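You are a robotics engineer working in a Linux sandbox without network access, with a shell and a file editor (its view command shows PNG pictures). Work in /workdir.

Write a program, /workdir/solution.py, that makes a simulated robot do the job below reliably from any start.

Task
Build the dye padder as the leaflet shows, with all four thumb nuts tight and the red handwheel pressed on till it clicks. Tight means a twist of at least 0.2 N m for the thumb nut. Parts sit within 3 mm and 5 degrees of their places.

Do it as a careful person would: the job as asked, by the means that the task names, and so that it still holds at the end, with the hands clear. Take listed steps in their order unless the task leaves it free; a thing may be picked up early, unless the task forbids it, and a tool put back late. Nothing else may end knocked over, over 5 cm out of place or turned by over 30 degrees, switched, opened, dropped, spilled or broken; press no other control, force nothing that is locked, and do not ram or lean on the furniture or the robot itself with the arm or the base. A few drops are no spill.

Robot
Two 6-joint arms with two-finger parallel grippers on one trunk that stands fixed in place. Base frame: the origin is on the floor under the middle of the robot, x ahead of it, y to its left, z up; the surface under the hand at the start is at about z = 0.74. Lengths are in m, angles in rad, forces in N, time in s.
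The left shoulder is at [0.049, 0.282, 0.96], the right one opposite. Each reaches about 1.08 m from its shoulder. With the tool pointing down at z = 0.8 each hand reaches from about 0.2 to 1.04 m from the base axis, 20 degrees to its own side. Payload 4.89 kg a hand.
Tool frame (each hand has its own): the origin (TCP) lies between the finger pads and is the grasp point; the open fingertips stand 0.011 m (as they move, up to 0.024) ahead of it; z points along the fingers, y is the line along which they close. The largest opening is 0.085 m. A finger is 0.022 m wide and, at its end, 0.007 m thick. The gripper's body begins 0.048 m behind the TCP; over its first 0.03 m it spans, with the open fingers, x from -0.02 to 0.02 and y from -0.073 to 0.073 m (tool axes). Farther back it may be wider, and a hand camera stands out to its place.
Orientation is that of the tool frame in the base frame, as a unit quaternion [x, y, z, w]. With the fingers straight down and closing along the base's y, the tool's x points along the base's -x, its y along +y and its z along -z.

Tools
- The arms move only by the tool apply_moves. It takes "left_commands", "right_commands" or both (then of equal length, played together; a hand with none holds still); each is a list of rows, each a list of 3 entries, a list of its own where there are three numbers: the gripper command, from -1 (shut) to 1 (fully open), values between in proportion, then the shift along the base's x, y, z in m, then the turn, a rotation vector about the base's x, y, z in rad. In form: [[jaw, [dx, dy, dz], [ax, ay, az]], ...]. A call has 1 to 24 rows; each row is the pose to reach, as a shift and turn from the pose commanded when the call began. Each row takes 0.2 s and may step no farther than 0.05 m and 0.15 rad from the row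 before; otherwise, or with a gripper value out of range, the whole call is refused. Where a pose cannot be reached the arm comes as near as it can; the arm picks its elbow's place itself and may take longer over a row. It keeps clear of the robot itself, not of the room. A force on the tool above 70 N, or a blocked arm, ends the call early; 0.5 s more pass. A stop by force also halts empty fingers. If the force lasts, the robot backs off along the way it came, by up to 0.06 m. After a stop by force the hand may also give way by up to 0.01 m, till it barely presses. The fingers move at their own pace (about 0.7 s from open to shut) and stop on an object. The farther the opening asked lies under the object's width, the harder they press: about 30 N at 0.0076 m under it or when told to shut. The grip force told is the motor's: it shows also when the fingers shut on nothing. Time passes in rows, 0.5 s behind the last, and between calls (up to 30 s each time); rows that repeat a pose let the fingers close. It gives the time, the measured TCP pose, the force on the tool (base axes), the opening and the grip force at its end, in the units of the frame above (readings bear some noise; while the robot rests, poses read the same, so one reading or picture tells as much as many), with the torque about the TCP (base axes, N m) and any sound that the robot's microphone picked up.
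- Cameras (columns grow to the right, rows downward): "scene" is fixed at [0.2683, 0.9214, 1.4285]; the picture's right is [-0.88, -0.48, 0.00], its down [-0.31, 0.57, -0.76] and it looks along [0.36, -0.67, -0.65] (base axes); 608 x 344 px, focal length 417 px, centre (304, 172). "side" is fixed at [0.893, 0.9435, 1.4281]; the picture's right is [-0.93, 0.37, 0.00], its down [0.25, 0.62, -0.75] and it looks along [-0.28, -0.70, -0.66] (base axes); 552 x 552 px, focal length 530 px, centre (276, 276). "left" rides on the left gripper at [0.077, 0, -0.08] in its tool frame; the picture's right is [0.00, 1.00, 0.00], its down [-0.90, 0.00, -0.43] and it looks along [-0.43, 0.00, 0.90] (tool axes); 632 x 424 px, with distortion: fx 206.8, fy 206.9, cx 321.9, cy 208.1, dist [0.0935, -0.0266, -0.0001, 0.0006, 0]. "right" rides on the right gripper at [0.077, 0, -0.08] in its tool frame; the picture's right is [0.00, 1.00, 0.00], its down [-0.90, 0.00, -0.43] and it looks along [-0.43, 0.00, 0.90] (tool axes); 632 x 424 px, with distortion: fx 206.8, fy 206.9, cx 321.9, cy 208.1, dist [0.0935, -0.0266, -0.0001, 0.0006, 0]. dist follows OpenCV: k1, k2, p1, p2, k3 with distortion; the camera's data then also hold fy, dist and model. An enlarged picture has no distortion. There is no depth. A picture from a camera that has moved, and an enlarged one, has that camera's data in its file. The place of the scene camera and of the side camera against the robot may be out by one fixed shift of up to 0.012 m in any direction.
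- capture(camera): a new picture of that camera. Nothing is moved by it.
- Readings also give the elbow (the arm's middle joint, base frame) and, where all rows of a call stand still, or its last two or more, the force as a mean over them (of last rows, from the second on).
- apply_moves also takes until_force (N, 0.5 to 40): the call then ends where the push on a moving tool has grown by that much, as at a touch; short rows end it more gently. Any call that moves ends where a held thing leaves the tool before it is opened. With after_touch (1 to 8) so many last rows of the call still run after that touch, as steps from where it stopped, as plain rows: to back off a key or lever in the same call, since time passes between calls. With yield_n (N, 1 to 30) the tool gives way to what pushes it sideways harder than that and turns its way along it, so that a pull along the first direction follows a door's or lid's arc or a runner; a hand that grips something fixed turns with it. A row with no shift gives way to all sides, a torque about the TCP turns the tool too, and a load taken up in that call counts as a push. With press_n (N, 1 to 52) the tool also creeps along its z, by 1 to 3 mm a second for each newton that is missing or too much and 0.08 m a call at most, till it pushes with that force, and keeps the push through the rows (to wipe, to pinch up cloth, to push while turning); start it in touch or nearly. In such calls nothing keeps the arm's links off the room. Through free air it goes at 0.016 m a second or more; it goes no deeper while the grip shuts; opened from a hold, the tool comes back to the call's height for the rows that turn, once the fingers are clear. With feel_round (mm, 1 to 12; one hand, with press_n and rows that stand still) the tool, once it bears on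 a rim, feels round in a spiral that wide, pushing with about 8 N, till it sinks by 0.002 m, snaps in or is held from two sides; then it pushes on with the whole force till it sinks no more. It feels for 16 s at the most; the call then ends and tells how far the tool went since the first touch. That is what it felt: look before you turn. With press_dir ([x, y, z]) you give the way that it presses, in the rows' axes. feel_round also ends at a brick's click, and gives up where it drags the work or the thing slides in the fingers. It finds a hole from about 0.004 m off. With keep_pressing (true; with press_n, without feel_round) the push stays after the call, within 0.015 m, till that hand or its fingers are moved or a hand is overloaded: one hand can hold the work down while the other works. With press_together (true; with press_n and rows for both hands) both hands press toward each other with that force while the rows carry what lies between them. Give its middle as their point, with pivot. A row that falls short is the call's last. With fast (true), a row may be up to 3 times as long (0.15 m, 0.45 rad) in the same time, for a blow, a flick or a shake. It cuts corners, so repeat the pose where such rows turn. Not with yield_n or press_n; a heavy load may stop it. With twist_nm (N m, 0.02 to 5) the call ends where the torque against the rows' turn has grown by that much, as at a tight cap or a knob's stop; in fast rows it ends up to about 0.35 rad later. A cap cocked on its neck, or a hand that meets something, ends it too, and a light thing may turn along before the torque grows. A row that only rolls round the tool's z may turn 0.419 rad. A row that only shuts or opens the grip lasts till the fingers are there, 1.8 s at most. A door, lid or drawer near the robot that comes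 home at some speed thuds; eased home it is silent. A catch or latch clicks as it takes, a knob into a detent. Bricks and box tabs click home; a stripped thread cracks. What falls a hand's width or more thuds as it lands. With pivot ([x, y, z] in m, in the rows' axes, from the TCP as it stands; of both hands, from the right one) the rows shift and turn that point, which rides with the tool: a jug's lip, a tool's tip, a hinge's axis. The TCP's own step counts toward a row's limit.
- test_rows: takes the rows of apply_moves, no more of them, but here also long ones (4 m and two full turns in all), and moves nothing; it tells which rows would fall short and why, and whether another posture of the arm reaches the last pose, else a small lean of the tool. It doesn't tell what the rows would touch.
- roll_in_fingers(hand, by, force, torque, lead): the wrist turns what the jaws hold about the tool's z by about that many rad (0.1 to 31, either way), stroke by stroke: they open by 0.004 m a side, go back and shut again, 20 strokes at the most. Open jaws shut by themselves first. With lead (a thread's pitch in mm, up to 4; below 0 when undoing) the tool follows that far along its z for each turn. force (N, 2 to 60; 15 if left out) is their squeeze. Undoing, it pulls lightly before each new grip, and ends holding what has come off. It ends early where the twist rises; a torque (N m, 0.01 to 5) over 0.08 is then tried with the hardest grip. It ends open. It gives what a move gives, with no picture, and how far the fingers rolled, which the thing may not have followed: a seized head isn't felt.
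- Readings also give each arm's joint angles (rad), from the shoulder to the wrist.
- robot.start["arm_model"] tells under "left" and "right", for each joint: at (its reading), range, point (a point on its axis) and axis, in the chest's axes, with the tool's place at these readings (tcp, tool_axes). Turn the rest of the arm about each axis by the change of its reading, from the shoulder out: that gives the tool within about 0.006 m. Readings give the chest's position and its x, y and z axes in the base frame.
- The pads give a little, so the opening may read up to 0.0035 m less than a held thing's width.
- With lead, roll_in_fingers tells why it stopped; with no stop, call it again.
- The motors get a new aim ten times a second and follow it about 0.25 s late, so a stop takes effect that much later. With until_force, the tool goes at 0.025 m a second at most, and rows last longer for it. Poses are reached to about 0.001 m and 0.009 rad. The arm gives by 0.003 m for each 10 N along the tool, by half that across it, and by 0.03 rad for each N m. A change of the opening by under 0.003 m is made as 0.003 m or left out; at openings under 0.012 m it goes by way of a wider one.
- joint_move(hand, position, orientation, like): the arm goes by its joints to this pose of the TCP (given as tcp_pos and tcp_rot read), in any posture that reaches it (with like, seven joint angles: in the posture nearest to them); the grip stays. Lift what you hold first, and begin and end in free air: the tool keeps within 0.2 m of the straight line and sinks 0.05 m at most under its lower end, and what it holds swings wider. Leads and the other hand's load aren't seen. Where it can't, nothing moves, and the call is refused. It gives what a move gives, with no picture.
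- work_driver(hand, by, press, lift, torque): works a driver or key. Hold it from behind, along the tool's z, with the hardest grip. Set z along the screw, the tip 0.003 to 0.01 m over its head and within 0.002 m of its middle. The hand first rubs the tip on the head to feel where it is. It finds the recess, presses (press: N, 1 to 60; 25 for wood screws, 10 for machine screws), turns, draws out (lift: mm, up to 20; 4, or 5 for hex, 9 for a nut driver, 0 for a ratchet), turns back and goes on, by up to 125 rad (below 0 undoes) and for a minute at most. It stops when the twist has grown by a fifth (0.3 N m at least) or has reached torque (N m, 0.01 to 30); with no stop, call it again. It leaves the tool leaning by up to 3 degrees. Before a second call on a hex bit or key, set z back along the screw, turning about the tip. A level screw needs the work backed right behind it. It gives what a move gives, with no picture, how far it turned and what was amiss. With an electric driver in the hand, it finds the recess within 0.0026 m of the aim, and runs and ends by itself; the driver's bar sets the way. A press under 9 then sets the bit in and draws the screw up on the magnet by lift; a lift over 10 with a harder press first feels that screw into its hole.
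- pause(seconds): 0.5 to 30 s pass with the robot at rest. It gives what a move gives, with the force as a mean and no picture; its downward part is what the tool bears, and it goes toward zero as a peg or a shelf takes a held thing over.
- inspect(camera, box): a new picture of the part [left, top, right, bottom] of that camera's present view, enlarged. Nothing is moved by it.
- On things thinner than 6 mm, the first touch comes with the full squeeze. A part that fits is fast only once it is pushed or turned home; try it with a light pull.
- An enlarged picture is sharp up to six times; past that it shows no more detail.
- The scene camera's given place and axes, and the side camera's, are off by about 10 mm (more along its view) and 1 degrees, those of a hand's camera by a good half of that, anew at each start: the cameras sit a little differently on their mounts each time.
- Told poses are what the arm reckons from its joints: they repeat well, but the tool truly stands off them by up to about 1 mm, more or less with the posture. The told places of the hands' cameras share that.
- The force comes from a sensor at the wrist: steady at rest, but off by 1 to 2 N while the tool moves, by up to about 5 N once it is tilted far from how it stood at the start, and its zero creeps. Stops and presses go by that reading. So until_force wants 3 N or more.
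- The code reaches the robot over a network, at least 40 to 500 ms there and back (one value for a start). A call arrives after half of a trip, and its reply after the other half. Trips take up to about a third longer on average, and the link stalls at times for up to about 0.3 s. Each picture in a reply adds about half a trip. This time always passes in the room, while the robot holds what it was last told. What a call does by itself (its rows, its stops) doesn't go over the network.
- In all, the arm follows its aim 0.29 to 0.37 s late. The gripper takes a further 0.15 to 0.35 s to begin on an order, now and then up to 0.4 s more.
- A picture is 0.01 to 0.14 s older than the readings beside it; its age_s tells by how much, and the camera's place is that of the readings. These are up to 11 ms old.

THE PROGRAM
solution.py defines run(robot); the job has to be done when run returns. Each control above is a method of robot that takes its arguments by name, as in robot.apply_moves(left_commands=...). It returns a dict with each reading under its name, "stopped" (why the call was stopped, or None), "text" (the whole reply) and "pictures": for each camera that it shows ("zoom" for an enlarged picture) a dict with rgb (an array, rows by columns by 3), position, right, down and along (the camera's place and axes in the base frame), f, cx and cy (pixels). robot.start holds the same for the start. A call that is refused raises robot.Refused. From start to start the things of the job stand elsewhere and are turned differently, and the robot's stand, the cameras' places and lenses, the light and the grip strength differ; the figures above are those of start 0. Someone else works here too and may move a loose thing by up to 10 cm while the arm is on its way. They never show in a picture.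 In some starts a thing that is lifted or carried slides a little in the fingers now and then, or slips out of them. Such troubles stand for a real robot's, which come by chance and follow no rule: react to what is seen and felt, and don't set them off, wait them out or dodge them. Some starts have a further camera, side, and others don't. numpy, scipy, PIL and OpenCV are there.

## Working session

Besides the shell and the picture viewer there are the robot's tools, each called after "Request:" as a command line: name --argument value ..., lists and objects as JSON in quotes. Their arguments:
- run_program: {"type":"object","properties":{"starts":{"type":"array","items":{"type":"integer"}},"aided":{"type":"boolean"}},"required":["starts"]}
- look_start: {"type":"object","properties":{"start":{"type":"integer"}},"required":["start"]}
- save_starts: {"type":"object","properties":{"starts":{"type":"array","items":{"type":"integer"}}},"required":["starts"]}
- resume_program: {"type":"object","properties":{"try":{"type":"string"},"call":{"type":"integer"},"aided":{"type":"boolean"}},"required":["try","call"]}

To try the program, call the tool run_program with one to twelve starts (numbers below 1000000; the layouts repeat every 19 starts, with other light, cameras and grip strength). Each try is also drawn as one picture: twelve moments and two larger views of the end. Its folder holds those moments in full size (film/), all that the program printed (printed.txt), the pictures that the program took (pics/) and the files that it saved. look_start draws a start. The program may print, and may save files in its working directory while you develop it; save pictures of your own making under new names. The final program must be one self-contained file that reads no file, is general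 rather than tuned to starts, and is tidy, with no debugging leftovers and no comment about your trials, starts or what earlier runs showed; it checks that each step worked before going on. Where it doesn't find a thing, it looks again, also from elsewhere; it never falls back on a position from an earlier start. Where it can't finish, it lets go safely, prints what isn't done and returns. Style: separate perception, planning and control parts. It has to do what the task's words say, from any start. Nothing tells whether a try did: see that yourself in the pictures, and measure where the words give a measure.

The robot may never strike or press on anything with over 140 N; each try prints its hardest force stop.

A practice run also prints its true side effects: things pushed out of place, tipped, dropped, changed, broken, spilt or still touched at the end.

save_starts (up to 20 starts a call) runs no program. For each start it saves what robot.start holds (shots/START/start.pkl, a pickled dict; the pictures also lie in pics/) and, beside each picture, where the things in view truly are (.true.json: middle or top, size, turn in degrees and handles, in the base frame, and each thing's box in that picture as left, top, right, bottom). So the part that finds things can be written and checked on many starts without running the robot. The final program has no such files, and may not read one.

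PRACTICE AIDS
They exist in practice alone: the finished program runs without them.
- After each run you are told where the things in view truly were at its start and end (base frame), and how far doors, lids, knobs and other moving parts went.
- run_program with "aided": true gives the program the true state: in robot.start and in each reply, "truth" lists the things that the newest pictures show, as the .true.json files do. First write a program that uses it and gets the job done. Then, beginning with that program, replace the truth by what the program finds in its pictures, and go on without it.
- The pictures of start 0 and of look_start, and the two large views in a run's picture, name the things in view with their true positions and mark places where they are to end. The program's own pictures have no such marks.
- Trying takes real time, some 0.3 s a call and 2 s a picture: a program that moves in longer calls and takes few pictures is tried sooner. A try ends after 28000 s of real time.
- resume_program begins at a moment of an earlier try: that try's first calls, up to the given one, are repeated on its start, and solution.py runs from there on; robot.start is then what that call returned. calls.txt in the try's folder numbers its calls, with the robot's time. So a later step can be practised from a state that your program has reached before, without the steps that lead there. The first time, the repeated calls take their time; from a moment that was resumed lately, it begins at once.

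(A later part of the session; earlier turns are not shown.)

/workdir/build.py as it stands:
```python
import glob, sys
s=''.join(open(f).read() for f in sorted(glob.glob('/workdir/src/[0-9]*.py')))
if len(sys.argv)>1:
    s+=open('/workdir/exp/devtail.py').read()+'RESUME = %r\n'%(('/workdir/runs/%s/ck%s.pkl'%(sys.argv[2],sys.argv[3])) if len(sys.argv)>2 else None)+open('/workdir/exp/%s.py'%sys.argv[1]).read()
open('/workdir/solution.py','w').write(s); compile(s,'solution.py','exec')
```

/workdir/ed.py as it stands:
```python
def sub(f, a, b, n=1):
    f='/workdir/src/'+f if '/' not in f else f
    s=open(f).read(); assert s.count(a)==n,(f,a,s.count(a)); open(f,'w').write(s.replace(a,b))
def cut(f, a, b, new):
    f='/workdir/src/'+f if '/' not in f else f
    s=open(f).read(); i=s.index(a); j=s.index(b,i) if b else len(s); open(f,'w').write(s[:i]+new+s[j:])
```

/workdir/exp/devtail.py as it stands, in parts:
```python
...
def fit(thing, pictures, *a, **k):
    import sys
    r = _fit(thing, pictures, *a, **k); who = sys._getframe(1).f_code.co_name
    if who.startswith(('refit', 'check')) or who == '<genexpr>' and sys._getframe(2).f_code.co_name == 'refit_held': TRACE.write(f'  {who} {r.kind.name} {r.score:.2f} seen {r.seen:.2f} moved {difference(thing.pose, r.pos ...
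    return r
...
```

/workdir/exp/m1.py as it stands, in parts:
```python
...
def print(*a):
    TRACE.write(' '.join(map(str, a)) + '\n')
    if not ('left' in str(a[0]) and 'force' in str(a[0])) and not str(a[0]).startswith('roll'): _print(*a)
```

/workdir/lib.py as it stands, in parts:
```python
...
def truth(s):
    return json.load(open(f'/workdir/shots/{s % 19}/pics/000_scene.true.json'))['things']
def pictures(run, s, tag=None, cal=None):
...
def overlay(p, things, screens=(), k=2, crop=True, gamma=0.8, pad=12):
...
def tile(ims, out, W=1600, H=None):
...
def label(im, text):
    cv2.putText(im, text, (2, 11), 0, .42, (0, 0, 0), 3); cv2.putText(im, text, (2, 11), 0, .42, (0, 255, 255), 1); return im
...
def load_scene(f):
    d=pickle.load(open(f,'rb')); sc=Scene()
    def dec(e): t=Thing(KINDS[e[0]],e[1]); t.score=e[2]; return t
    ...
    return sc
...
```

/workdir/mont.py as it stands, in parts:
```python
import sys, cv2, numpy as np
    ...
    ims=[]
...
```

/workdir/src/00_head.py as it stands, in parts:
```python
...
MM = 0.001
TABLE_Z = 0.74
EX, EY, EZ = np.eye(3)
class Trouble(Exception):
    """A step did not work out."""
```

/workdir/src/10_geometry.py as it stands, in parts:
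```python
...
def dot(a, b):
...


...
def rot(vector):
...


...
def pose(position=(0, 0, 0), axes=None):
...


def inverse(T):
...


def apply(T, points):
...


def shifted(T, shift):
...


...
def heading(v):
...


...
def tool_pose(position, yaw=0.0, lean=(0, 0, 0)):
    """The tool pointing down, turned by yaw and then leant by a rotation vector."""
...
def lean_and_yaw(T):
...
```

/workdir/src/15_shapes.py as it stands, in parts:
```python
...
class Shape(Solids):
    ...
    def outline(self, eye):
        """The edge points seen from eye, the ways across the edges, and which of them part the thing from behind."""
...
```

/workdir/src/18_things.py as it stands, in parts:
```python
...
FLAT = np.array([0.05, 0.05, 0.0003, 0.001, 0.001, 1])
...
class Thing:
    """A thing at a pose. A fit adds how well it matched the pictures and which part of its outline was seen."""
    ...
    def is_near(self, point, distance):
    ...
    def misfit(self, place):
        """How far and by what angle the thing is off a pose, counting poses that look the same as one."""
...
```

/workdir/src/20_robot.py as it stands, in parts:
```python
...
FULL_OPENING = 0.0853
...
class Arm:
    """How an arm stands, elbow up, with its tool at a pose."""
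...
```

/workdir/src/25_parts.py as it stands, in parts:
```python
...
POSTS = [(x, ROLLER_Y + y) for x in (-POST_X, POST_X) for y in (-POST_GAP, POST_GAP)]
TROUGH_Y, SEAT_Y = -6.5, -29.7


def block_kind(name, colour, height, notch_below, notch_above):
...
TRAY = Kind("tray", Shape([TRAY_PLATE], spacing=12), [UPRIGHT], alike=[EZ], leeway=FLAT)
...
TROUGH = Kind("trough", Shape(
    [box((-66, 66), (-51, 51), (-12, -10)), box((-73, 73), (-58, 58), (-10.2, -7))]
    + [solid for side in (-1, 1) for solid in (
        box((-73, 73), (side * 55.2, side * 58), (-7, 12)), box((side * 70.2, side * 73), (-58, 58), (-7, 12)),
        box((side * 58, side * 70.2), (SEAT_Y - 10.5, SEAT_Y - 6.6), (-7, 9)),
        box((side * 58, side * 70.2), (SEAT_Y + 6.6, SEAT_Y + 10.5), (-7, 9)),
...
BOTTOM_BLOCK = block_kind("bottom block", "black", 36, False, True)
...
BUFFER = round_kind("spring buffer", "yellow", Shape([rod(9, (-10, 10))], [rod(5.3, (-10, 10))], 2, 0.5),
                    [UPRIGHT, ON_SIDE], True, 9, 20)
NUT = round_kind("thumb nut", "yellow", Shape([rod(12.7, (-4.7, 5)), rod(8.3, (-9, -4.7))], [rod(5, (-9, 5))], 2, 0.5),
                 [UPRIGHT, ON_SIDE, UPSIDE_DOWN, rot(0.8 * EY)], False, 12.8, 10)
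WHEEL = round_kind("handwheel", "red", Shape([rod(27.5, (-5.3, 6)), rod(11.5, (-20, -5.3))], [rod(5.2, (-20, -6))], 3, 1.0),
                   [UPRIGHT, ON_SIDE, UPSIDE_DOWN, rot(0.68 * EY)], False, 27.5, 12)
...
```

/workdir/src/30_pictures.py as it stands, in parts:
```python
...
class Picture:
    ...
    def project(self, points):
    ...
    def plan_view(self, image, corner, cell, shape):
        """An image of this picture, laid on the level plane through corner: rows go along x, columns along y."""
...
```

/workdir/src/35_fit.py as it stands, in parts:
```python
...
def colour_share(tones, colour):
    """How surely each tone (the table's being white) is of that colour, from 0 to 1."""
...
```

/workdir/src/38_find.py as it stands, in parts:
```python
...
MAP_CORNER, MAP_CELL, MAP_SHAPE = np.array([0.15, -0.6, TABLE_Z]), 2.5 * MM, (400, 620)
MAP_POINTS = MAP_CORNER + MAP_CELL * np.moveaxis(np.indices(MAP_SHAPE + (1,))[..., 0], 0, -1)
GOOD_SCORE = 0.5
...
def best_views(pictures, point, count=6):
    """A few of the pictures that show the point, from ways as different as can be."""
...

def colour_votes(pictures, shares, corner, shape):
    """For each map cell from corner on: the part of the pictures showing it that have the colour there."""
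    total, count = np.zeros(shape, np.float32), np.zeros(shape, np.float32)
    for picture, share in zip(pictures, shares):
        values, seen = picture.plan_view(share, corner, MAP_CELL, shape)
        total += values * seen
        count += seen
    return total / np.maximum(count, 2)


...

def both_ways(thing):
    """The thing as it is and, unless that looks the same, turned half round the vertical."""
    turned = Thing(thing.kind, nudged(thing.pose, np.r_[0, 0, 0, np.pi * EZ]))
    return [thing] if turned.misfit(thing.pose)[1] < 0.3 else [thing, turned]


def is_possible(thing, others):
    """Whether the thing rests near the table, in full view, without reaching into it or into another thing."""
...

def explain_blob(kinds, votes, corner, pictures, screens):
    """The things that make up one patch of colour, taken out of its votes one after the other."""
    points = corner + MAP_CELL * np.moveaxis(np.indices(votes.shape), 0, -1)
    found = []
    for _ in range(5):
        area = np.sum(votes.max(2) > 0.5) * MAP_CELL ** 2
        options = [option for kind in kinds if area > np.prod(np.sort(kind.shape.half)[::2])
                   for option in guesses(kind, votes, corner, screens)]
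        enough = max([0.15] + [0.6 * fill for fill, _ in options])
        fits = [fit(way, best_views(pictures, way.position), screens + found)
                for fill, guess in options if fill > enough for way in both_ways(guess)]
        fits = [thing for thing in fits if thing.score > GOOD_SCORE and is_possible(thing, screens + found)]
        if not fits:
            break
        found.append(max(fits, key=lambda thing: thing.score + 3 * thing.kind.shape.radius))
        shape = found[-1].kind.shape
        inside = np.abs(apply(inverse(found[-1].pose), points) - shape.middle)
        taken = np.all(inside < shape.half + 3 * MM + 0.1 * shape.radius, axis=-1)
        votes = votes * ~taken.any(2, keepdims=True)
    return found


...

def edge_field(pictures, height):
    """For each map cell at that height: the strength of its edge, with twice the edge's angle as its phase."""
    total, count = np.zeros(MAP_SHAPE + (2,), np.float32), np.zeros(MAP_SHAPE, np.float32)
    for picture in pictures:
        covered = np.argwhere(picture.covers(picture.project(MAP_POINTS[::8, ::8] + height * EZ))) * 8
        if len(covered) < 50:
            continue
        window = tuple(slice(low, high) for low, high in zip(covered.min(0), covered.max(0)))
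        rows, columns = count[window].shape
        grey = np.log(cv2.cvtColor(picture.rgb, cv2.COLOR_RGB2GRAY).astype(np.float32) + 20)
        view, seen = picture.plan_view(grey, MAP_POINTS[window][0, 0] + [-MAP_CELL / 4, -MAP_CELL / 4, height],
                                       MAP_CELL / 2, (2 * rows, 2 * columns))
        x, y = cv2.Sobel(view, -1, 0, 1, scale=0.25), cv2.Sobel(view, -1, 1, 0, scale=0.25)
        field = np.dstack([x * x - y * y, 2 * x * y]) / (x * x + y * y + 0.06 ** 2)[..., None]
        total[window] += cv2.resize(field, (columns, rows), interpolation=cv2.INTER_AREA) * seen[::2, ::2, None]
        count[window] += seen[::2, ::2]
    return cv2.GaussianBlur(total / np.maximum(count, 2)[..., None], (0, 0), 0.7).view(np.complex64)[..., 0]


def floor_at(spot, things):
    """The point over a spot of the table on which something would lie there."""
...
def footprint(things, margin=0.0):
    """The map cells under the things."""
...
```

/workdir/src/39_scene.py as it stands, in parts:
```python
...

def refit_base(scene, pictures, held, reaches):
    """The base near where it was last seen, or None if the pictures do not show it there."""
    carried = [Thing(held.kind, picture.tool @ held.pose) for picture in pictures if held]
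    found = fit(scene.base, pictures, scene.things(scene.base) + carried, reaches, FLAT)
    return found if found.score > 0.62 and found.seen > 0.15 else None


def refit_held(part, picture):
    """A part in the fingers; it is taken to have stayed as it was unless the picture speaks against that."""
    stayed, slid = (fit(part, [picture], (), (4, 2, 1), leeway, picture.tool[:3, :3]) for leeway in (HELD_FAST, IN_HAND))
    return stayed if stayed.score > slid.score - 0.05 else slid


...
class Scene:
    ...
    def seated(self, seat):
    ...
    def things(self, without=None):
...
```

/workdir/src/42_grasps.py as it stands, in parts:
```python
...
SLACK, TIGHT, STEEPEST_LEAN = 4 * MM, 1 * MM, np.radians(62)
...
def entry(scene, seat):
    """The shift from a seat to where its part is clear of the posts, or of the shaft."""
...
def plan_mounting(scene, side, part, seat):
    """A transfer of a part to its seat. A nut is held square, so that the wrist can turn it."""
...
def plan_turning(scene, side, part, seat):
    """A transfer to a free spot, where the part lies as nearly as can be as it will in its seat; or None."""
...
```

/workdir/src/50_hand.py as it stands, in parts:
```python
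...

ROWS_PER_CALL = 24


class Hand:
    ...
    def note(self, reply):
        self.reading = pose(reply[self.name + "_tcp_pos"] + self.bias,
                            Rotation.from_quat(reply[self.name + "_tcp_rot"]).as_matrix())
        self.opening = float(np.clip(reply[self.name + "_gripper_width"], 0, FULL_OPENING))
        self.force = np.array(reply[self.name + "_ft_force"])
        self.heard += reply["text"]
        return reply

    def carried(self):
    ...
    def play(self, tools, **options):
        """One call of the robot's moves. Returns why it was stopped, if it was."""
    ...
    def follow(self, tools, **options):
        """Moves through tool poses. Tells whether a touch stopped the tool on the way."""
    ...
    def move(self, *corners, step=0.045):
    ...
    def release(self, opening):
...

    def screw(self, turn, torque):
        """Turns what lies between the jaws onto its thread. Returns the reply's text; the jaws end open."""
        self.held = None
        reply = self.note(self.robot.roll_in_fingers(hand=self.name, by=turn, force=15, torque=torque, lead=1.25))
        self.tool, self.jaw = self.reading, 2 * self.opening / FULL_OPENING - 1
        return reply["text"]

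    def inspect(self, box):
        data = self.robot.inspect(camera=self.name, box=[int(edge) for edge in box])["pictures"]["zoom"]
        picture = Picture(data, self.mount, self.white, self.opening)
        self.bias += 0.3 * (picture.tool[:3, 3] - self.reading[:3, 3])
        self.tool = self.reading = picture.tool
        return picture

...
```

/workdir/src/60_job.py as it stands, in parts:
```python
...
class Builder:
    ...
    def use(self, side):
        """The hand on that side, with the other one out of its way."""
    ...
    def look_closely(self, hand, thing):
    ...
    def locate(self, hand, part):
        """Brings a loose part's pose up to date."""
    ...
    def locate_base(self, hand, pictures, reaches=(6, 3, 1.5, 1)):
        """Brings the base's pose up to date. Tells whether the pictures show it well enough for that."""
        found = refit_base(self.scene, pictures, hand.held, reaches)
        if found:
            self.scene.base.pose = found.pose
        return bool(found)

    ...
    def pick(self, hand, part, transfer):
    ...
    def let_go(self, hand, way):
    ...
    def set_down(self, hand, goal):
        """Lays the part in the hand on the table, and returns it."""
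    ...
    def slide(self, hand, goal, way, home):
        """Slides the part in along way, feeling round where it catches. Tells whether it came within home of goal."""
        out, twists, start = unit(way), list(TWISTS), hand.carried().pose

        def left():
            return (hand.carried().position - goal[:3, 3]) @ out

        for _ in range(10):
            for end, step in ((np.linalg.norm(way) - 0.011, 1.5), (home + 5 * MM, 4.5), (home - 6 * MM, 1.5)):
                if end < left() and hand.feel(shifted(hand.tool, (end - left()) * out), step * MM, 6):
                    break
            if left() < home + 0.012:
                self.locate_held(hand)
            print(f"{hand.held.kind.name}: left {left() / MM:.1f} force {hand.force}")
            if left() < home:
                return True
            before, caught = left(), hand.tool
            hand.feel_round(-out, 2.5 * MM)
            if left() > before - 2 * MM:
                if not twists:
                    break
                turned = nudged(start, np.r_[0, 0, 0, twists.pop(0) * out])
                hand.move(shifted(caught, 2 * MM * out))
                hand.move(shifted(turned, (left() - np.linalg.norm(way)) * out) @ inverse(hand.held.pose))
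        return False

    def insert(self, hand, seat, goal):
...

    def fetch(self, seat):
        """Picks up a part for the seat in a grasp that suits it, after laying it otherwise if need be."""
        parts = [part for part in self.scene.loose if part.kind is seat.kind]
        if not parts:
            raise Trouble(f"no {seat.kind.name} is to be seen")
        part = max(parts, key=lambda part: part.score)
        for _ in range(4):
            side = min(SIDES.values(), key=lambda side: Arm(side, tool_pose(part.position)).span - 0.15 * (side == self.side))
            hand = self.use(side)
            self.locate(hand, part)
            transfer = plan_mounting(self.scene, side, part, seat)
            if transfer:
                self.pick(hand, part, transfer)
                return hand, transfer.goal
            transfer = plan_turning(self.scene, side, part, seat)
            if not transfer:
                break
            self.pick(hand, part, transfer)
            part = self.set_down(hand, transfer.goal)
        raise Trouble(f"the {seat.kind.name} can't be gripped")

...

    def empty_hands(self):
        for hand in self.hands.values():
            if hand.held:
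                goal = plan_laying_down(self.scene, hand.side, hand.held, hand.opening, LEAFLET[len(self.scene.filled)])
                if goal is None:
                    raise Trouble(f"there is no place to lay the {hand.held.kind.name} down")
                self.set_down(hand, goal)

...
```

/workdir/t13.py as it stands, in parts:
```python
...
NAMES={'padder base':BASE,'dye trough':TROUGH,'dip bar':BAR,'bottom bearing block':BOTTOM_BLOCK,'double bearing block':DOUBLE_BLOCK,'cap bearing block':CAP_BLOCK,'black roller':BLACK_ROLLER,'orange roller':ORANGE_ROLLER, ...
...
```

View /workdir/v/a.png

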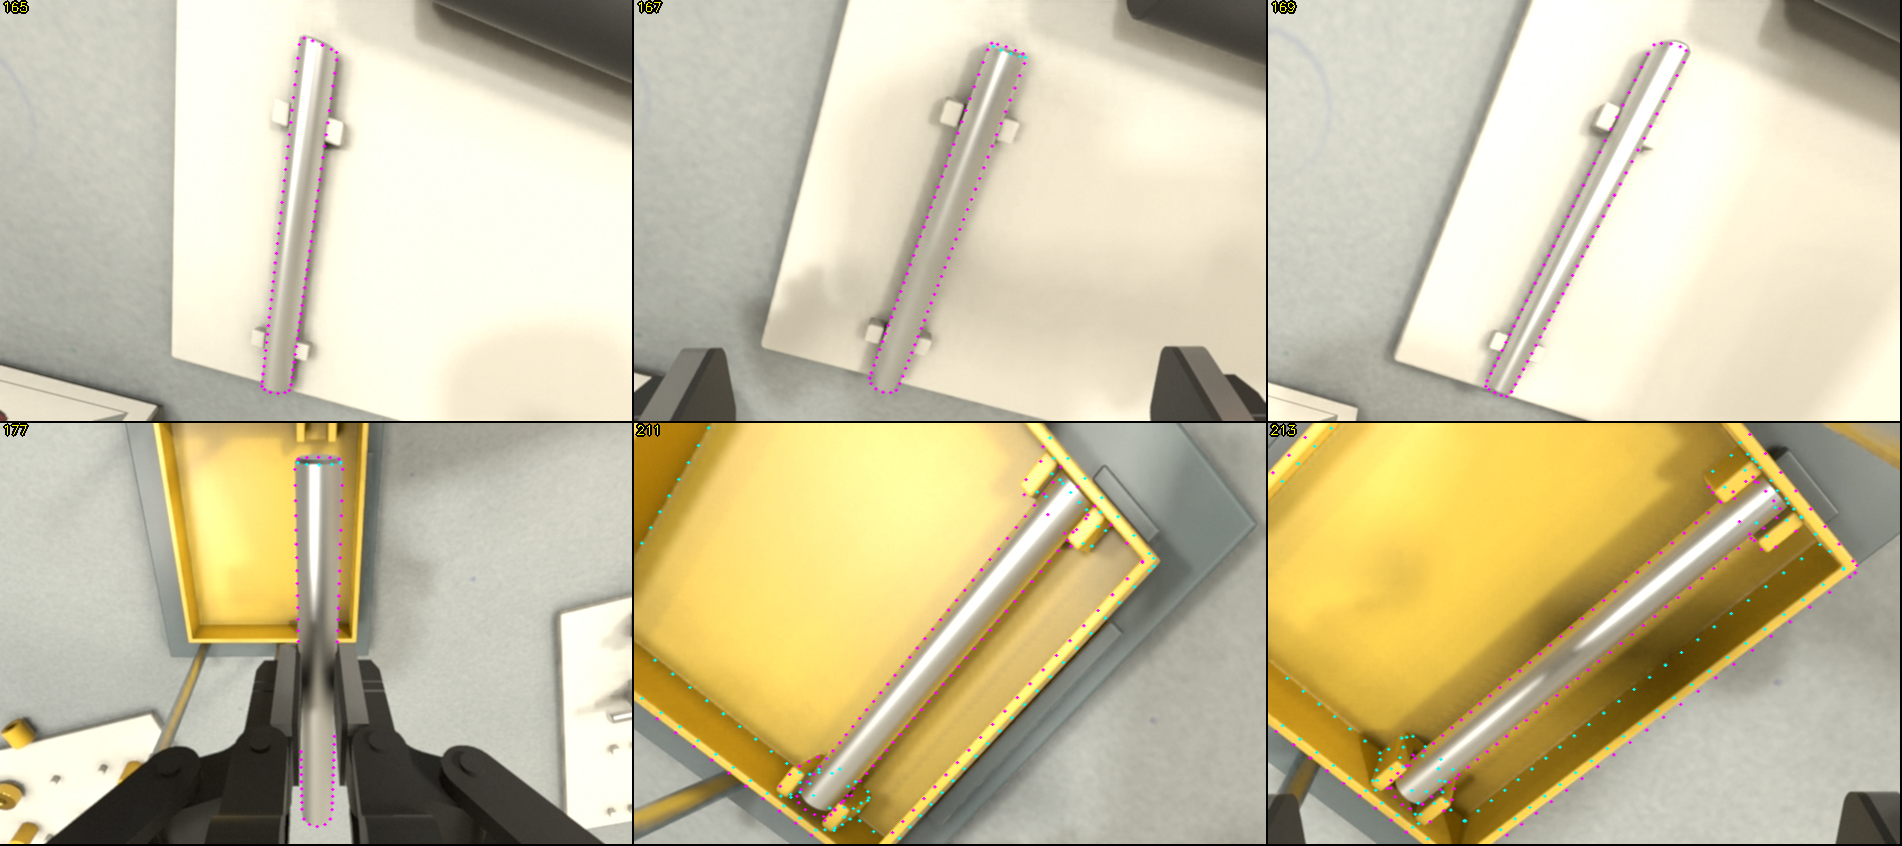

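```bash
cd /workdir && cp -r src old/src_0520 && cat > e1.py <<'E'
from ed import *
# ---- hand ----
sub('50_hand.py','self.heard += reply["text"]','self.heard += str(reply.get("heard") or "")')
cut('50_hand.py','    def screw(self','    def inspect(','''    def screw(self, turn):
        """Turns the nut between the jaws by up to that much. Tells whether it is tight; the jaws end open."""
        reply = self.note(self.robot.roll_in_fingers(hand=self.name, by=turn, torque=NUT_TORQUE, lead=PITCH / MM))
        self.tool, self.jaw = self.reading, 2 * self.opening / FULL_OPENING - 1
        return "torque asked" in (reply["stopped"] or "")

''')
sub('50_hand.py','ROWS_PER_CALL = 24\n','ROWS_PER_CALL = 24\nNUT_TORQUE = 0.3\n')
sub('25_parts.py','TROUGH_Y, SEAT_Y = -6.5, -29.7\n','TROUGH_Y, SEAT_Y = -6.5, -29.7\nPITCH = 1.25 * MM\n')
# ---- scene ----
cut('39_scene.py','def refit_base(','def refit_held(','''def refit_base(scene, pictures, screens, reaches=(6, 3, 1.5, 1)):
    """The base near where it was last seen, or None if the pictures do not show it there."""
    found = fit(scene.base, pictures, scene.things(scene.base) + screens, reaches, FLAT)
    return found if found.score > 0.62 and found.seen > 0.15 else None


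def find_seated(scene, seat, pictures):
    """The part that was put in a seat, and the pose in which it ought to be there."""
    base = refit_base(scene, pictures, [scene.seated(seat)]) or scene.base
    place = base.pose @ seat.pose
    return fit(Thing(seat.kind, place), pictures, scene.things(), (6, 3, 1.5, 1)), place


''')
# ---- job ----
sub('60_job.py','''        found = refit_base(self.scene, pictures, hand.held, reaches)
''','''        carried = [Thing(hand.held.kind, picture.tool @ hand.held.pose) for picture in pictures if hand.held]
        found = refit_base(self.scene, pictures, carried, reaches)
''')
sub('60_job.py','''            print(f"{hand.held.kind.name}: left {left() / MM:.1f} force {hand.force}")
''','')
cut('60_job.py','    def fetch(self','    def empty_hands','''    def fetch(self, part, seat):
        """Picks up a part in a grasp that suits its seat, after laying it otherwise if need be."""
        for _ in range(4):
            spans = {side: Arm(side, tool_pose(part.position)).span for side in self.hands}
            side = min(spans, key=lambda side: spans[side] - 0.15 * (side == self.side))
            hand = self.use(side)
            self.locate(hand, part)
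            transfer = plan_mounting(self.scene, side, part, seat)
            if transfer:
                self.pick(hand, part, transfer)
                return hand, transfer.goal
            transfer = plan_turning(self.scene, side, part, seat)
            if not transfer:
                break
            self.pick(hand, part, transfer)
            part = self.set_down(hand, transfer.goal)
        raise Trouble(f"the {seat.kind.name} can't be gripped")

    def tighten(self, hand):
        """Starts the nut on its thread, turning it about its own axis; then grips it squarely and screws it down."""
        nut, grip = hand.carried().position, hand.tool
        stroke = Arm(hand.side, grip).roll + 2.6
        hand.follow([pose(nut - turn / (2 * np.pi) * PITCH * EZ, rot(-turn * EZ)) @ shifted(grip, -nut)
                     for turn in np.linspace(0, stroke, int(stroke / 0.135) + 2)[1:]], twist_nm=NUT_TORQUE / 2)
        hand.release(hand.opening + 2 * SLACK)
        hand.tool = hand.reading
        hand.move(tool_pose((*nut[:2], hand.tool[2, 3]), lean_and_yaw(hand.tool)[1]))
        if not any(hand.screw(31) for _ in range(6)):
            raise Trouble("the thumb nut does not get tight")

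    def press(self, hand):
        """Pushes the handwheel along its shaft in short steps till it clicks."""
        for _ in range(14):
            if "snap" in hand.heard or "click" in hand.heard:
                return
            hand.play([shifted(hand.tool, -1.5 * MM * self.scene.base.pose[:3, 0])])
        raise Trouble("the handwheel does not click")

    def mount(self, seat):
        """Puts a part in its seat and looks whether it sits there; one that sits amiss is taken up again."""
        parts = [part for part in self.scene.loose if part.kind is seat.kind]
        if not parts:
            raise Trouble(f"no {seat.kind.name} is to be seen")
        part = max(parts, key=lambda part: part.score)
        for limit in (3 * MM,) if seat.kind in (NUT, WHEEL) else (2.2 * MM, 3 * MM):
            hand, goal = self.fetch(part, seat)
            hand.heard = ""
            self.insert(hand, seat, goal)
            if seat.kind is NUT:
                self.tighten(hand)
            if seat.kind is WHEEL:
                self.press(hand)
            self.let_go(hand, entry(self.scene, seat))
            part, place = find_seated(self.scene, seat, self.look_closely(hand, self.scene.seated(seat)))
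            if part.score < GOOD_SCORE:
                break
            distance, angle = part.misfit(place)
            if distance < limit and angle < np.radians(5):
                self.scene.filled.append(seat)
                return
            self.scene.loose.append(part)
        raise Trouble(f"the {seat.kind.name} does not sit in its place")

''')
E
python e1.py && python build.py && echo ok
```

```text
ok
```

```bash
cd /workdir && python t19.py
```

```text
(no output)
```

View /workdir/v/a.png

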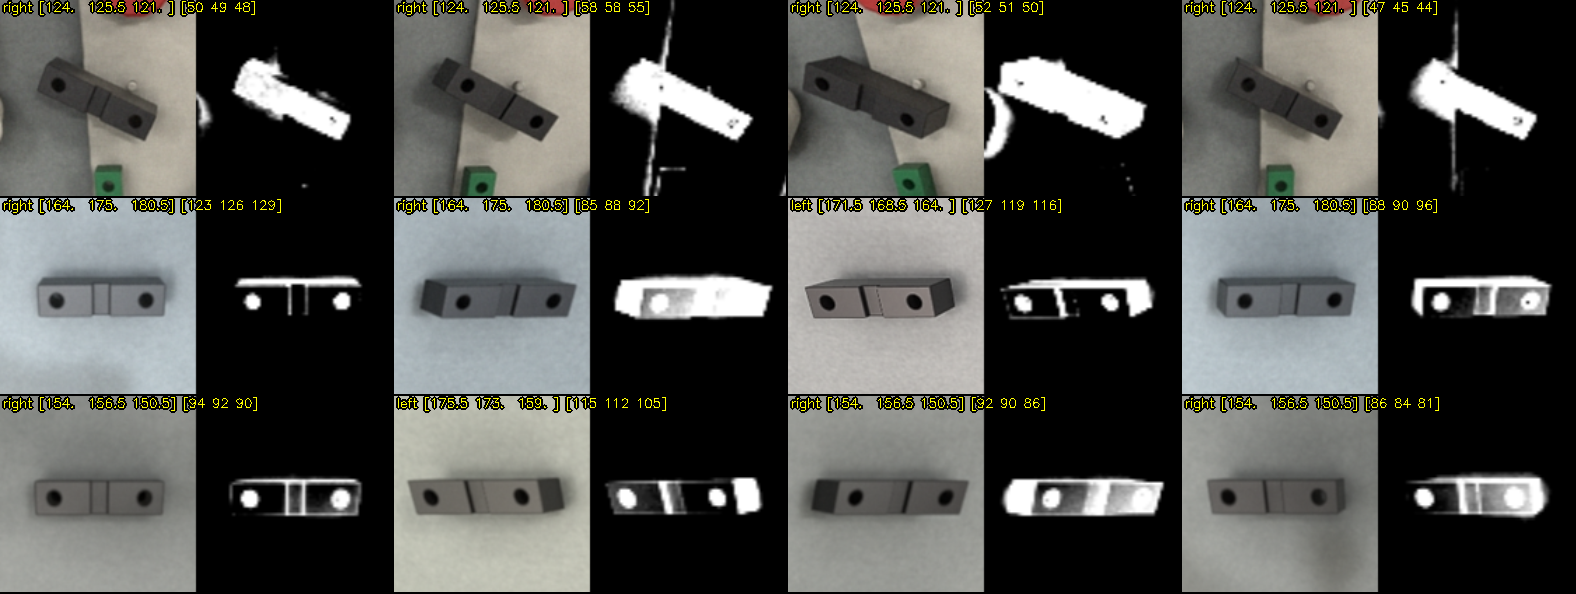

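```bash
cd /workdir && export OMP_NUM_THREADS=1 OPENBLAS_NUM_THREADS=1 && (python t13.py 008 0 1 2 3 4 5 6 7 8 9 > v/a.txt 2>&1 & python t13.py 009 10 11 12 13 14 15 16 17 18 > v/b.txt 2>&1; wait); cat v/a.txt v/b.txt
```

```text
0 14s 2 extra thumb nut 0.54/0.85 (883 297)
1 14s 2 
2 14s 2 MISSING spring buffer; OFF spring buffer [54. 16. -0.]
3 15s 2 
4 12s 2 MISSING trough; MISSING bottom block; MISSING double block; MISSING spring buffer; OFF dip bar [  3. 149.  -1.]; OFF bottom block [ -9. -64.  -0.]; OFF spring buffer [-85. -33.  -1.]
5 16s 2 extra thumb nut 0.57/0.74 (887 355)
6 16s 2 MISSING spring buffer; extra thumb nut 0.52/0.71 (880 233); OFF spring buffer [62. -1.  7.]; OFF spring buffer [1. 1. 7.]
7 13s 2 MISSING spring buffer; OFF spring buffer [ 0. -1.  7.]; OFF spring buffer [-49. -17.  -9.]
8 11s 2 MISSING bottom block; MISSING double block; MISSING cap block; MISSING spring buffer; OFF trough [-2. 22. -1.]; OFF bottom block [-69.  78.  -3.]; OFF double block [-50.  62.  -1.]; OFF spring buffer [112.  20.  -1.]
9 10s 2 OFF dip bar [-0.  5. -1.]
10 14s 2 extra thumb nut 0.58/0.60 (948 662)
11 15s 2 MISSING bottom block; OFF dip bar [ 2.  5. -1.]; OFF bottom block [ -86. -139.   -1.]
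12 14s 2 
13 14s 2 OFF dip bar [ 2.  4. -1.]
14 13s 2 MISSING trough; MISSING spring buffer; extra thumb nut 0.52/0.70 (656 -179); OFF spring buffer [104.  70.   8.]
15 14s 2 OFF spring buffer [0. 1. 6.]
16 14s 2 MISSING orange roller
17 15s 2 OFF thumb nut [ 2. -0. -4.]
18 13s 2 OFF spring buffer [0. 0. 5.]
```

```bash
cd /workdir && cat > t29.py <<'E'
from t13 import *
ims=[]
for run,s in (('008',2),('008',6),('008',7),('009',14),('009',15),('009',18),('009',11),('009',17)):
    S=pictures(run,s,'survey'); sc=load_scene(f'v/scene{s}.pkl')
    for t in truth(s):
        k=NAMES[t['name']]; f=sorted([apply(x.pose,k.shape.middle)-t['centre'] for x in sc.things() if x.kind is k],key=np.linalg.norm)
        if k in (BUFFER,NUT,BOTTOM_BLOCK) and np.linalg.norm(f[0])>0.003:
            c=np.array(t['centre']); print(s,t['name'],c*1000,t.get('size'))
            for p in best_views(S,c,3):
                im=overlay(p,[x for x in sc.loose if x.is_near(c,0.03)],k=3,crop=False); u=(p.project(c)*3).astype(int); r=90 if k is not BOTTOM_BLOCK else 150; x0,y0=np.maximum(u-r,0)
                ims.append(label(cv2.resize(im[y0:y0+2*r,x0:x0+2*r],(200,200)),f'{s} {t["name"]}'))
tile(ims,'v/a.png',1830)
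E
python t29.py
```

```text
2 spring buffer [650. -67. 758.] [0.018, 0.018, 0.02]
6 spring buffer [633.  91. 749.] [0.018, 0.018, 0.02]
6 spring buffer [694.  89. 749.] [0.018, 0.018, 0.02]
7 spring buffer [528.  92. 749.] [0.018, 0.018, 0.02]
7 spring buffer [523. -96. 758.] [0.018, 0.018, 0.02]
14 spring buffer [ 655. -181.  749.] [0.018, 0.018, 0.02]
15 spring buffer [643. 129. 749.] [0.018, 0.018, 0.02]
18 spring buffer [645.  45. 749.] [0.018, 0.018, 0.02]
11 bottom bearing block [812. 110. 766.] [0.02, 0.08, 0.036]
17 thumb nut [821. -19. 750.] [0.026, 0.026, 0.014]
```

View /workdir/v/a.png

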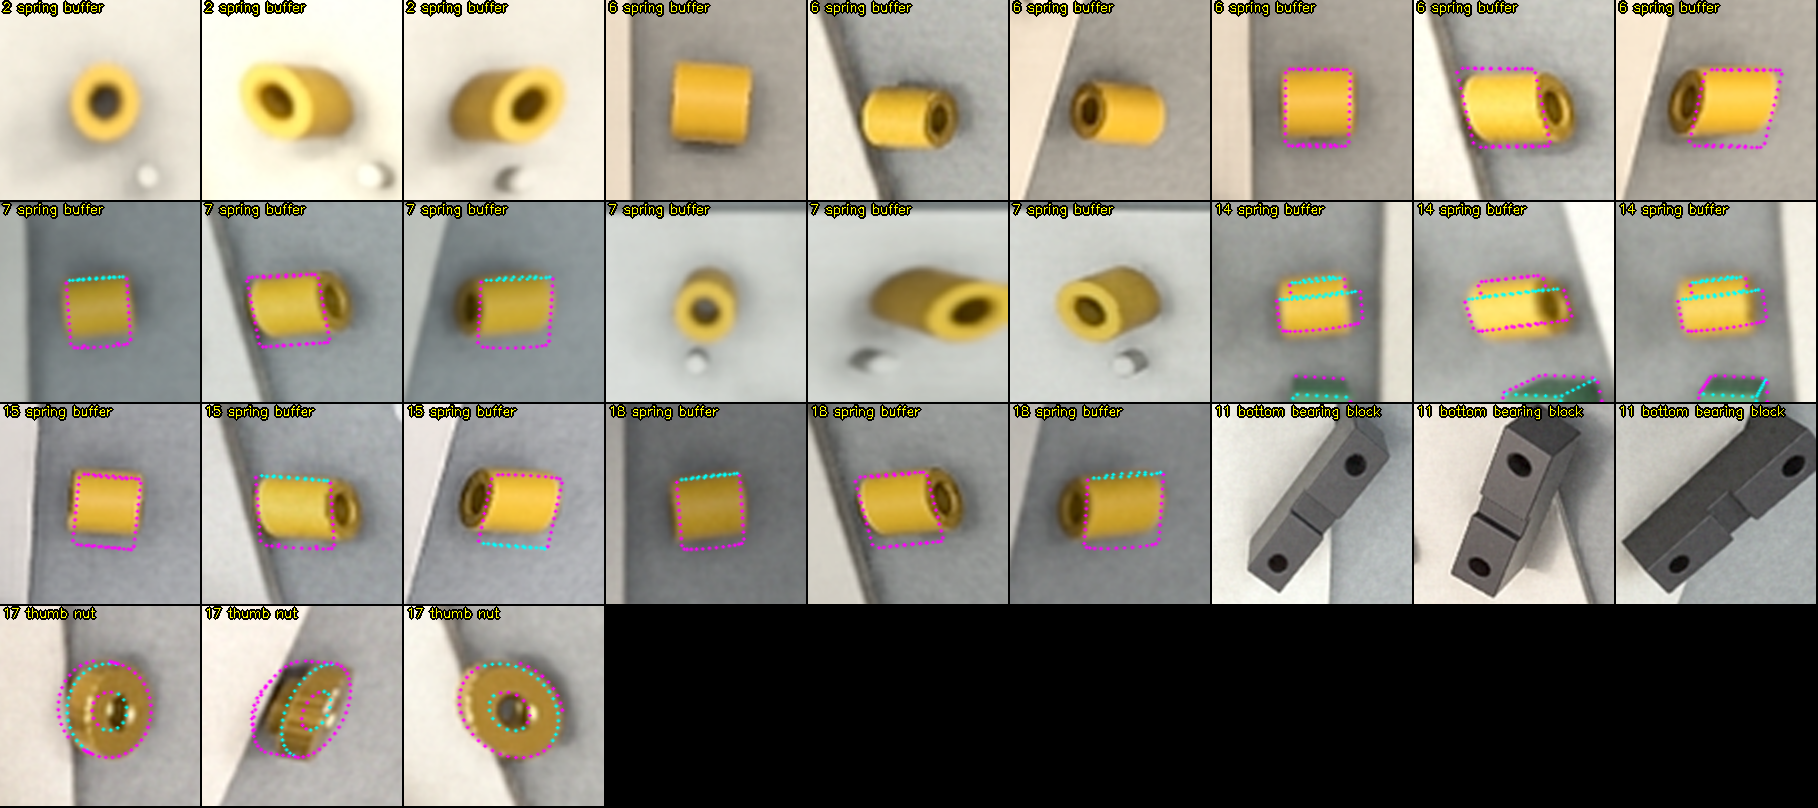

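```bash
cd /workdir && cat > e2.py <<'E'
from ed import *
cut('38_find.py','def colour_votes(','def both_ways(','''def colour_votes(pictures, shares, height):
    """For each map cell at that height: the part of the pictures showing it that have the colour there."""
    total, count = np.zeros(MAP_SHAPE, np.float32), np.zeros(MAP_SHAPE, np.float32)
    for picture, share in zip(pictures, shares):
        values, seen = picture.plan_view(share, MAP_CORNER + height * EZ, MAP_CELL, MAP_SHAPE)
        total += values * seen
        count += seen
    return total / np.maximum(count, 2)


class EdgeView:
    """The edges of one colour that a picture shows round a point, laid on the level plane through that point."""

    def __init__(self, picture, colour, middle, radius):
        self.eye, self.corner, size = picture.eye, middle - [radius, radius, 0], int(2 * radius / MM)
        blur = 0.4 * MM * picture.f / np.linalg.norm(picture.eye - middle)
        view, seen = picture.plan_view(cv2.GaussianBlur(picture.rgb, (0, 0), blur), self.corner, MM, (size, size))
        tones = (view / picture.white).astype(np.float32)
        x, y = (cv2.Sobel(np.log(tones + 0.15), -1, *order, scale=0.25) for order in ((0, 1), (1, 0)))
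        field = np.dstack([dot(x, x) - dot(y, y), 2 * dot(x, y)]) / (dot(x, x) + dot(y, y) + 0.15 ** 2)[..., None]
        near = cv2.dilate(colour_share(tones, colour).astype(np.float32), np.ones((5, 5))) if colour else 1
        field *= (seen * (0.3 + 0.7 * near))[..., None]
        self.field = cv2.GaussianBlur(field, (0, 0), 1.1).view(np.complex64)[..., 0]

    def likeness(self, thing, shifts):
        """How well the thing's outline lies on the edges after each of the level shifts."""
        points, across, _ = thing.kind.shape.outline(apply(inverse(thing.pose), self.eye))
        few = slice(None, None, len(points) // 70 + 1)
        sights = apply(thing.pose, points[few]) - self.eye
        along = np.cross(across[few] @ thing.pose[:3, :3].T, sights)
        along -= sights * along[:, 2:] / sights[:, 2:]
        scale = (self.corner[2] - self.eye[2]) / sights[:, 2:]
        cells = np.rint(((self.eye - self.corner)[:2] + scale * (sights[:, :2] + shifts[:, None])) / MM).astype(int)
        cells = np.clip(cells, 0, len(self.field) - 1)
        return -(self.field[cells[..., 0], cells[..., 1]] @ np.exp(-2j * heading(along.T))).real / len(sights)


def hunt(kind, spots, pictures, screens):
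    """Things of a kind that may lie with their middle over one of the spots, in any of the ways that they can."""
    middle = np.r_[spots.mean(0), TABLE_Z + 0.02]
    pictures, shifts = best_views(pictures, middle), spots - middle[:2]
    views = [EdgeView(p, kind.colour, middle, np.abs(shifts).max() + kind.shape.radius + 0.05) for p in pictures[:4]]
    floors = {round(floor_at(spot, screens)[2], 3) for spot in spots[::len(spots) // 12 + 1]}
    options = []
    for rest in kind.rests:
        turns = 1 if kind.is_round and abs(rest[2, 2]) > 0.99 else max(24, 2 * int(kind.shape.radius / MM))
        ways = []
        for floor, yaw in itertools.product(floors, np.arange(turns) * 2 * np.pi / turns):
            axes = rot(yaw * EZ) @ rest
            place = np.r_[middle[:2] - (axes @ kind.shape.middle)[:2], floor - (kind.shape.hull @ rest[2]).min()]
            thing = Thing(kind, pose(place, axes))
            if yaw < 3.14 or len(both_ways(thing)) > 1:
                likeness = sum(view.likeness(thing, shifts) for view in views) + 0 * shifts[:, 0]
                ways.append((likeness.max(), Thing(kind, shifted(thing.pose, np.r_[shifts[likeness.argmax()], 0]))))
        options += sorted(ways, key=lambda way: -way[0])[:2]
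    enough = 0.6 * max(likeness for likeness, _ in options)
    return [fit(thing, pictures, screens) for likeness, thing in options if likeness > enough]


''')
cut('38_find.py','def explain_blob(','def edge_field(','''def explain_blob(kinds, blob, pictures, screens):
    """The things that make up one patch of colour on the map, taken out of it one after the other."""
    found = []
    for _ in range(6):
        depth, fits = cv2.distanceTransform(blob.astype(np.uint8), cv2.DIST_L2, 5) * MAP_CELL, []
        for kind in kinds:
            narrow, middling, wide = np.sort(kind.shape.half)
            spots = MAP_POINTS[depth > 0.5 * (middling if len(kind.rests) == 1 else narrow)][:, :2]
            if len(spots) and blob.sum() * MAP_CELL ** 2 > 1.2 * narrow * wide:
                fits += hunt(kind, spots[::len(spots) // 900 + 1], pictures, screens + found)
        fits = [thing for thing in fits if thing.score > GOOD_SCORE and is_possible(thing, screens + found)]
        if not fits:
            break
        found.append(max(fits, key=lambda thing: thing.score + 3 * thing.kind.shape.radius))
        blob = ndimage.binary_opening(blob & ~footprint(found[-1:], 3 * MM + 0.1 * found[-1].kind.shape.radius))
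    return found


def find_coloured(kinds, pictures, region, screens):
    """Things of the given kinds, all of one colour, within a region of the map."""
    shares = [p.colour_share(kinds[0].colour) for p in pictures]
    votes = np.max([colour_votes(pictures, shares, height * MM) for height in (12, 30)], axis=0)
    patches = ndimage.binary_closing((votes > 0.5) & region, iterations=2)
    labels, count = ndimage.label(ndimage.binary_opening(ndimage.binary_fill_holes(patches)))
    found = []
    for number in range(1, count + 1):
        found += explain_blob(kinds, labels == number, pictures, screens + found)
    return found


''')
E
python e2.py; export OMP_NUM_THREADS=1 OPENBLAS_NUM_THREADS=1 && (python t13.py 008 0 1 2 3 4 5 6 7 8 9 > v/a.txt 2>&1 & python t13.py 009 10 11 12 13 14 15 16 17 18 > v/b.txt 2>&1; wait); cat v/a.txt v/b.txt
```

```text
0 35s 2 extra thumb nut 0.54/0.85 (879 300)
1 32s 2 
2 32s 2 
3 35s 2 extra thumb nut 0.68/0.78 (884 113)
4 56s 2 MISSING trough; MISSING bottom block; extra spring buffer 0.59/0.73 (835 714); extra thumb nut 0.50/0.75 (818 700); OFF dip bar [ 16. 128.  -1.]; OFF bottom block [ 7. 64. -1.]
5 42s 2 extra thumb nut 0.64/0.74 (878 174)
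6 37s 2 extra thumb nut 0.59/0.71 (875 252)
7 30s 2 
8 29s 2 MISSING double block; MISSING cap block; OFF bottom block [-22.  -2.  21.]; OFF double block [-50.  62.  -1.]
9 34s 2 OFF dip bar [-0.  5. -1.]
10 34s 2 
11 32s 2 OFF dip bar [ 2.  5. -1.]
12 34s 2 
13 26s 2 OFF dip bar [ 2.  4. -1.]
14 26s 2 MISSING trough
15 32s 2 
16 32s 2 MISSING orange roller; OFF black roller [-0. 22.  1.]
17 43s 2 
18 38s 2 
```

```bash
cd /workdir && cat > t29.py <<'E'
from t13 import *
ims=[]
for a in sys.argv[1:]:
    run,s=a.split(':'); s=int(s)
    S=pictures(run,s,'survey'); sc=load_scene(f'v/scene{s}.pkl')
    for t in truth(s):
        k=NAMES[t['name']]; f=sorted([apply(x.pose,k.shape.middle)-t['centre'] for x in sc.things() if x.kind is k],key=np.linalg.norm)
        if not f or np.linalg.norm(f[0])>0.003:
            c=np.array(t['centre']); print(s,t['name'],c*1000,len(best_views(S,c,9)))
            for p in best_views(S,c,3):
                im=overlay(p,[x for x in sc.loose if x.is_near(c,0.03)],k=2,crop=False); u=(p.project(c)*2).astype(int); r=int(2*(k.shape.radius+.02)*p.f/np.linalg.norm(p.eye-c)); x0,y0=np.maximum(u-r,0)
                im=im[y0:y0+2*r,x0:x0+2*r]; ims.append(label(cv2.resize(im,None,fx=100/r,fy=100/r),f'{s} {t["name"]} {p.hand}'))
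tile(ims,'v/a.png',1830)
E
python t29.py 008:4 008:8 008:9 009:11 009:14 009:16
```

```text
4 dye trough [899. 677. 760.] 0
4 dip bar [846. 503. 754.] 7
4 bottom bearing block [876.  65. 766.] 2
8 bottom bearing block [901.   1. 766.] 0
8 double bearing block [868. -95. 768.] 8
8 cap bearing block [ 928. -135.  755.] 0
8 cap bearing block [ 903. -220.  755.] 0
9 dip bar [804. 381. 754.] 7
11 dip bar [836. 504. 754.] 5
14 dye trough [733. 733. 759.] 6
16 black roller [593. 423. 770.] 6
16 orange roller [526. 433. 770.] 9
```

View /workdir/v/a.png

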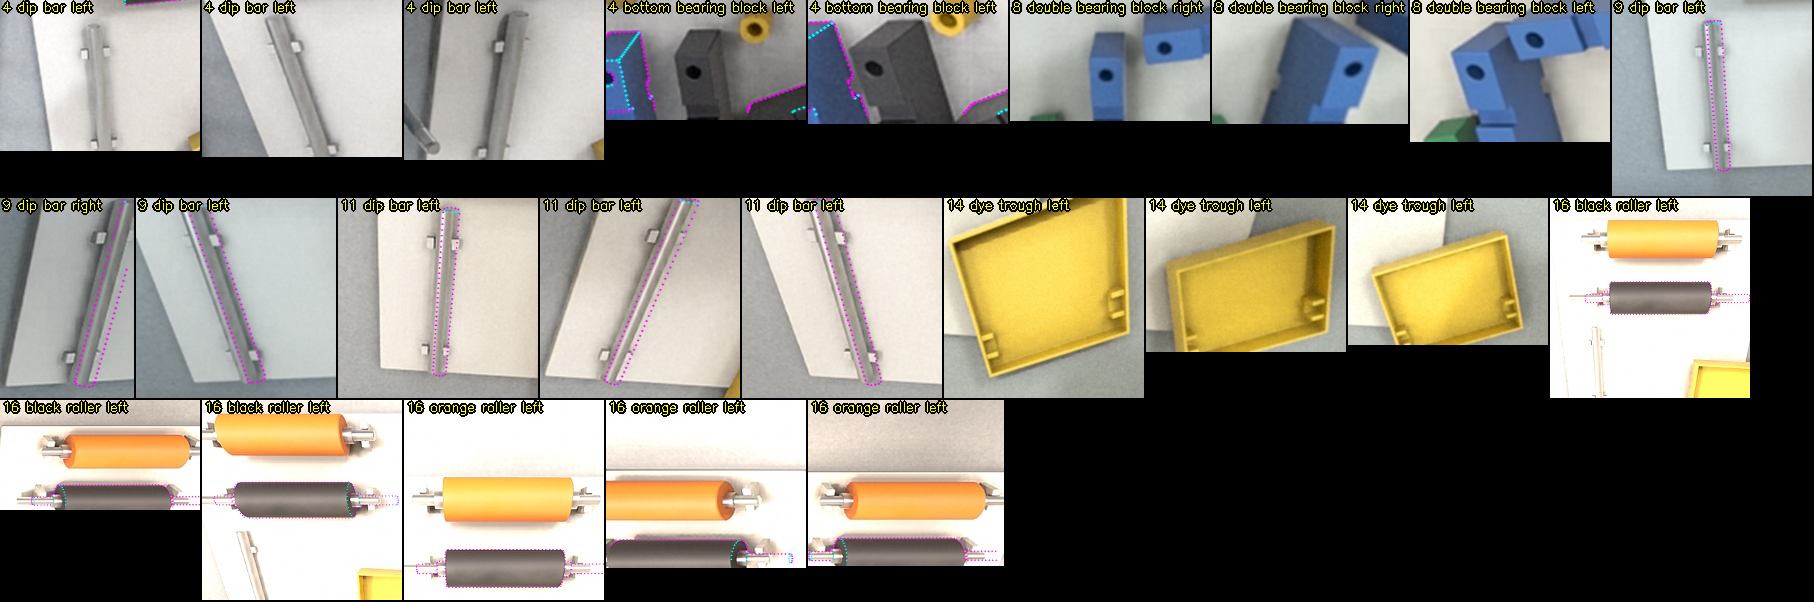

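```bash
cd /workdir && cat > t30.py <<'E'
from t13 import *
import lib
S=pictures('009',14,'survey'); sc=load_scene('v/scene14.pkl')
_h=lib.hunt
def h(kind,spots,*a):
    r=_h(kind,spots,*a)
    if kind is TROUGH: print(len(spots),spots.mean(0),[(t.position*1000,round(t.score,2),round(t.seen,2),is_possible(t,a[1]),t.pose[:3,2]) for t in r])
    return r
lib.hunt=h
find_coloured([TROUGH],S,sc.table,[sc.base]+[Thing(TRAY,t.pose) for t in sc.trays])
print([(t.position,t.score) for t in sc.trays], MAP_POINTS[sc.table][:,1].max())
# hues
for run,s in [('009',16),('009',15),('008',2),('008',6),('008',0)]:
    S=pictures(run,s,'survey')
    for t in truth(s):
        if t['name'] in ('orange roller','dye trough','spring buffer'):
            c=np.array(t['centre'])+[0,0.006,0.008]; o=[]
            for p in best_views(S,c,4):
                u=p.project(c).astype(int); v=p.rgb[u[1],u[0]]; l=np.log(v/p.white+0.02); o.append('%s %.0f/%.2f'%(v,np.degrees(np.arctan2(l[2]-l[1],l[0]-l[1])),np.hypot(l[2]-l[1],l[0]-l[1])))
            if t['name']!='spring buffer' or s==16: print(s,t['name'],p.white,*o)
E
python t30.py
```

```text
[(array([0.63, 0.59, 0.74]), np.float64(0.6504167272667123)), (array([ 0.63, -0.02,  0.74]), np.float64(0.6076547057142351))] 0.8750000000000001
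16 dye trough [254.  253.5 243. ] [254 254 106] -90/0.81 [254 255  79] -90/1.09 [255 254  88] -90/0.98 [255 255 110] -90/0.77
16 orange roller [254.  253.5 243. ] [255 229 108] -81/0.69 [255 214 119] -72/0.55 [255 183  84] -66/0.78 [255 219 120] -75/0.56
16 spring buffer [149.  148.5 148. ] [111  80  25] -74/1.13 [129  91  11] -80/1.93 [147 104  10] -81/2.13 [217 174  75] -75/0.84
16 spring buffer [149.  148.5 148. ] [160 117  38] -74/1.11 [226 180  68] -77/0.97 [176 129  27] -78/1.51 [211 167  67] -76/0.91
16 spring buffer [149.  148.5 148. ] [121  89  28] -75/1.12 [255 235 104] -84/0.75 [105  66   0] -82/3.18 [147 108  29] -77/1.28
16 spring buffer [149.  148.5 148. ] [130  94  27] -75/1.21 [132  93  13] -79/1.82 [255 255 111] -90/0.77 [175 127  16] -81/1.95
15 dye trough [142.  144.  145.5] [193 156  46] -79/1.21 [215 179  55] -80/1.17 [171 135  39] -78/1.23 [159 126  36] -79/1.23
15 orange roller [142.  144.  145.5] [213 116  59] -47/0.90 [212 136  82] -48/0.67 [217 135  78] -49/0.73 [215 119  59] -49/0.91
2 dye trough [179.5 176.  162.5] [254 227  74] -85/1.02 [227 176  47] -79/1.22 [252 208  68] -80/1.02 [255 223  69] -84/1.07
2 orange roller [179.5 176.  162.5] [255 160  81] -53/0.73 [255 159  79] -54/0.75 [255 160  84] -51/0.70 [255 146  78] -45/0.75
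6 dye trough [175.5 170.5 162. ] [253 220  74] -84/1.02 [220 169  49] -79/1.17 [227 176  49] -79/1.20 [225 178  51] -80/1.17
6 orange roller [175.5 170.5 162. ] [244 139  77] -45/0.74 [255 139  70] -47/0.84 [253 165  91] -53/0.66 [250 130  61] -48/0.92
0 dye trough [124.  124.5 119.5] [194 155  44] -79/1.20 [161 127  35] -79/1.22 [169 132  36] -78/1.24 [187 149  42] -79/1.21
0 orange roller [124.  124.5 119.5] [209 110  53] -46/0.92 [222 120  57] -48/0.92 [208 112  55] -47/0.89 [200 104  47] -48/0.97
```

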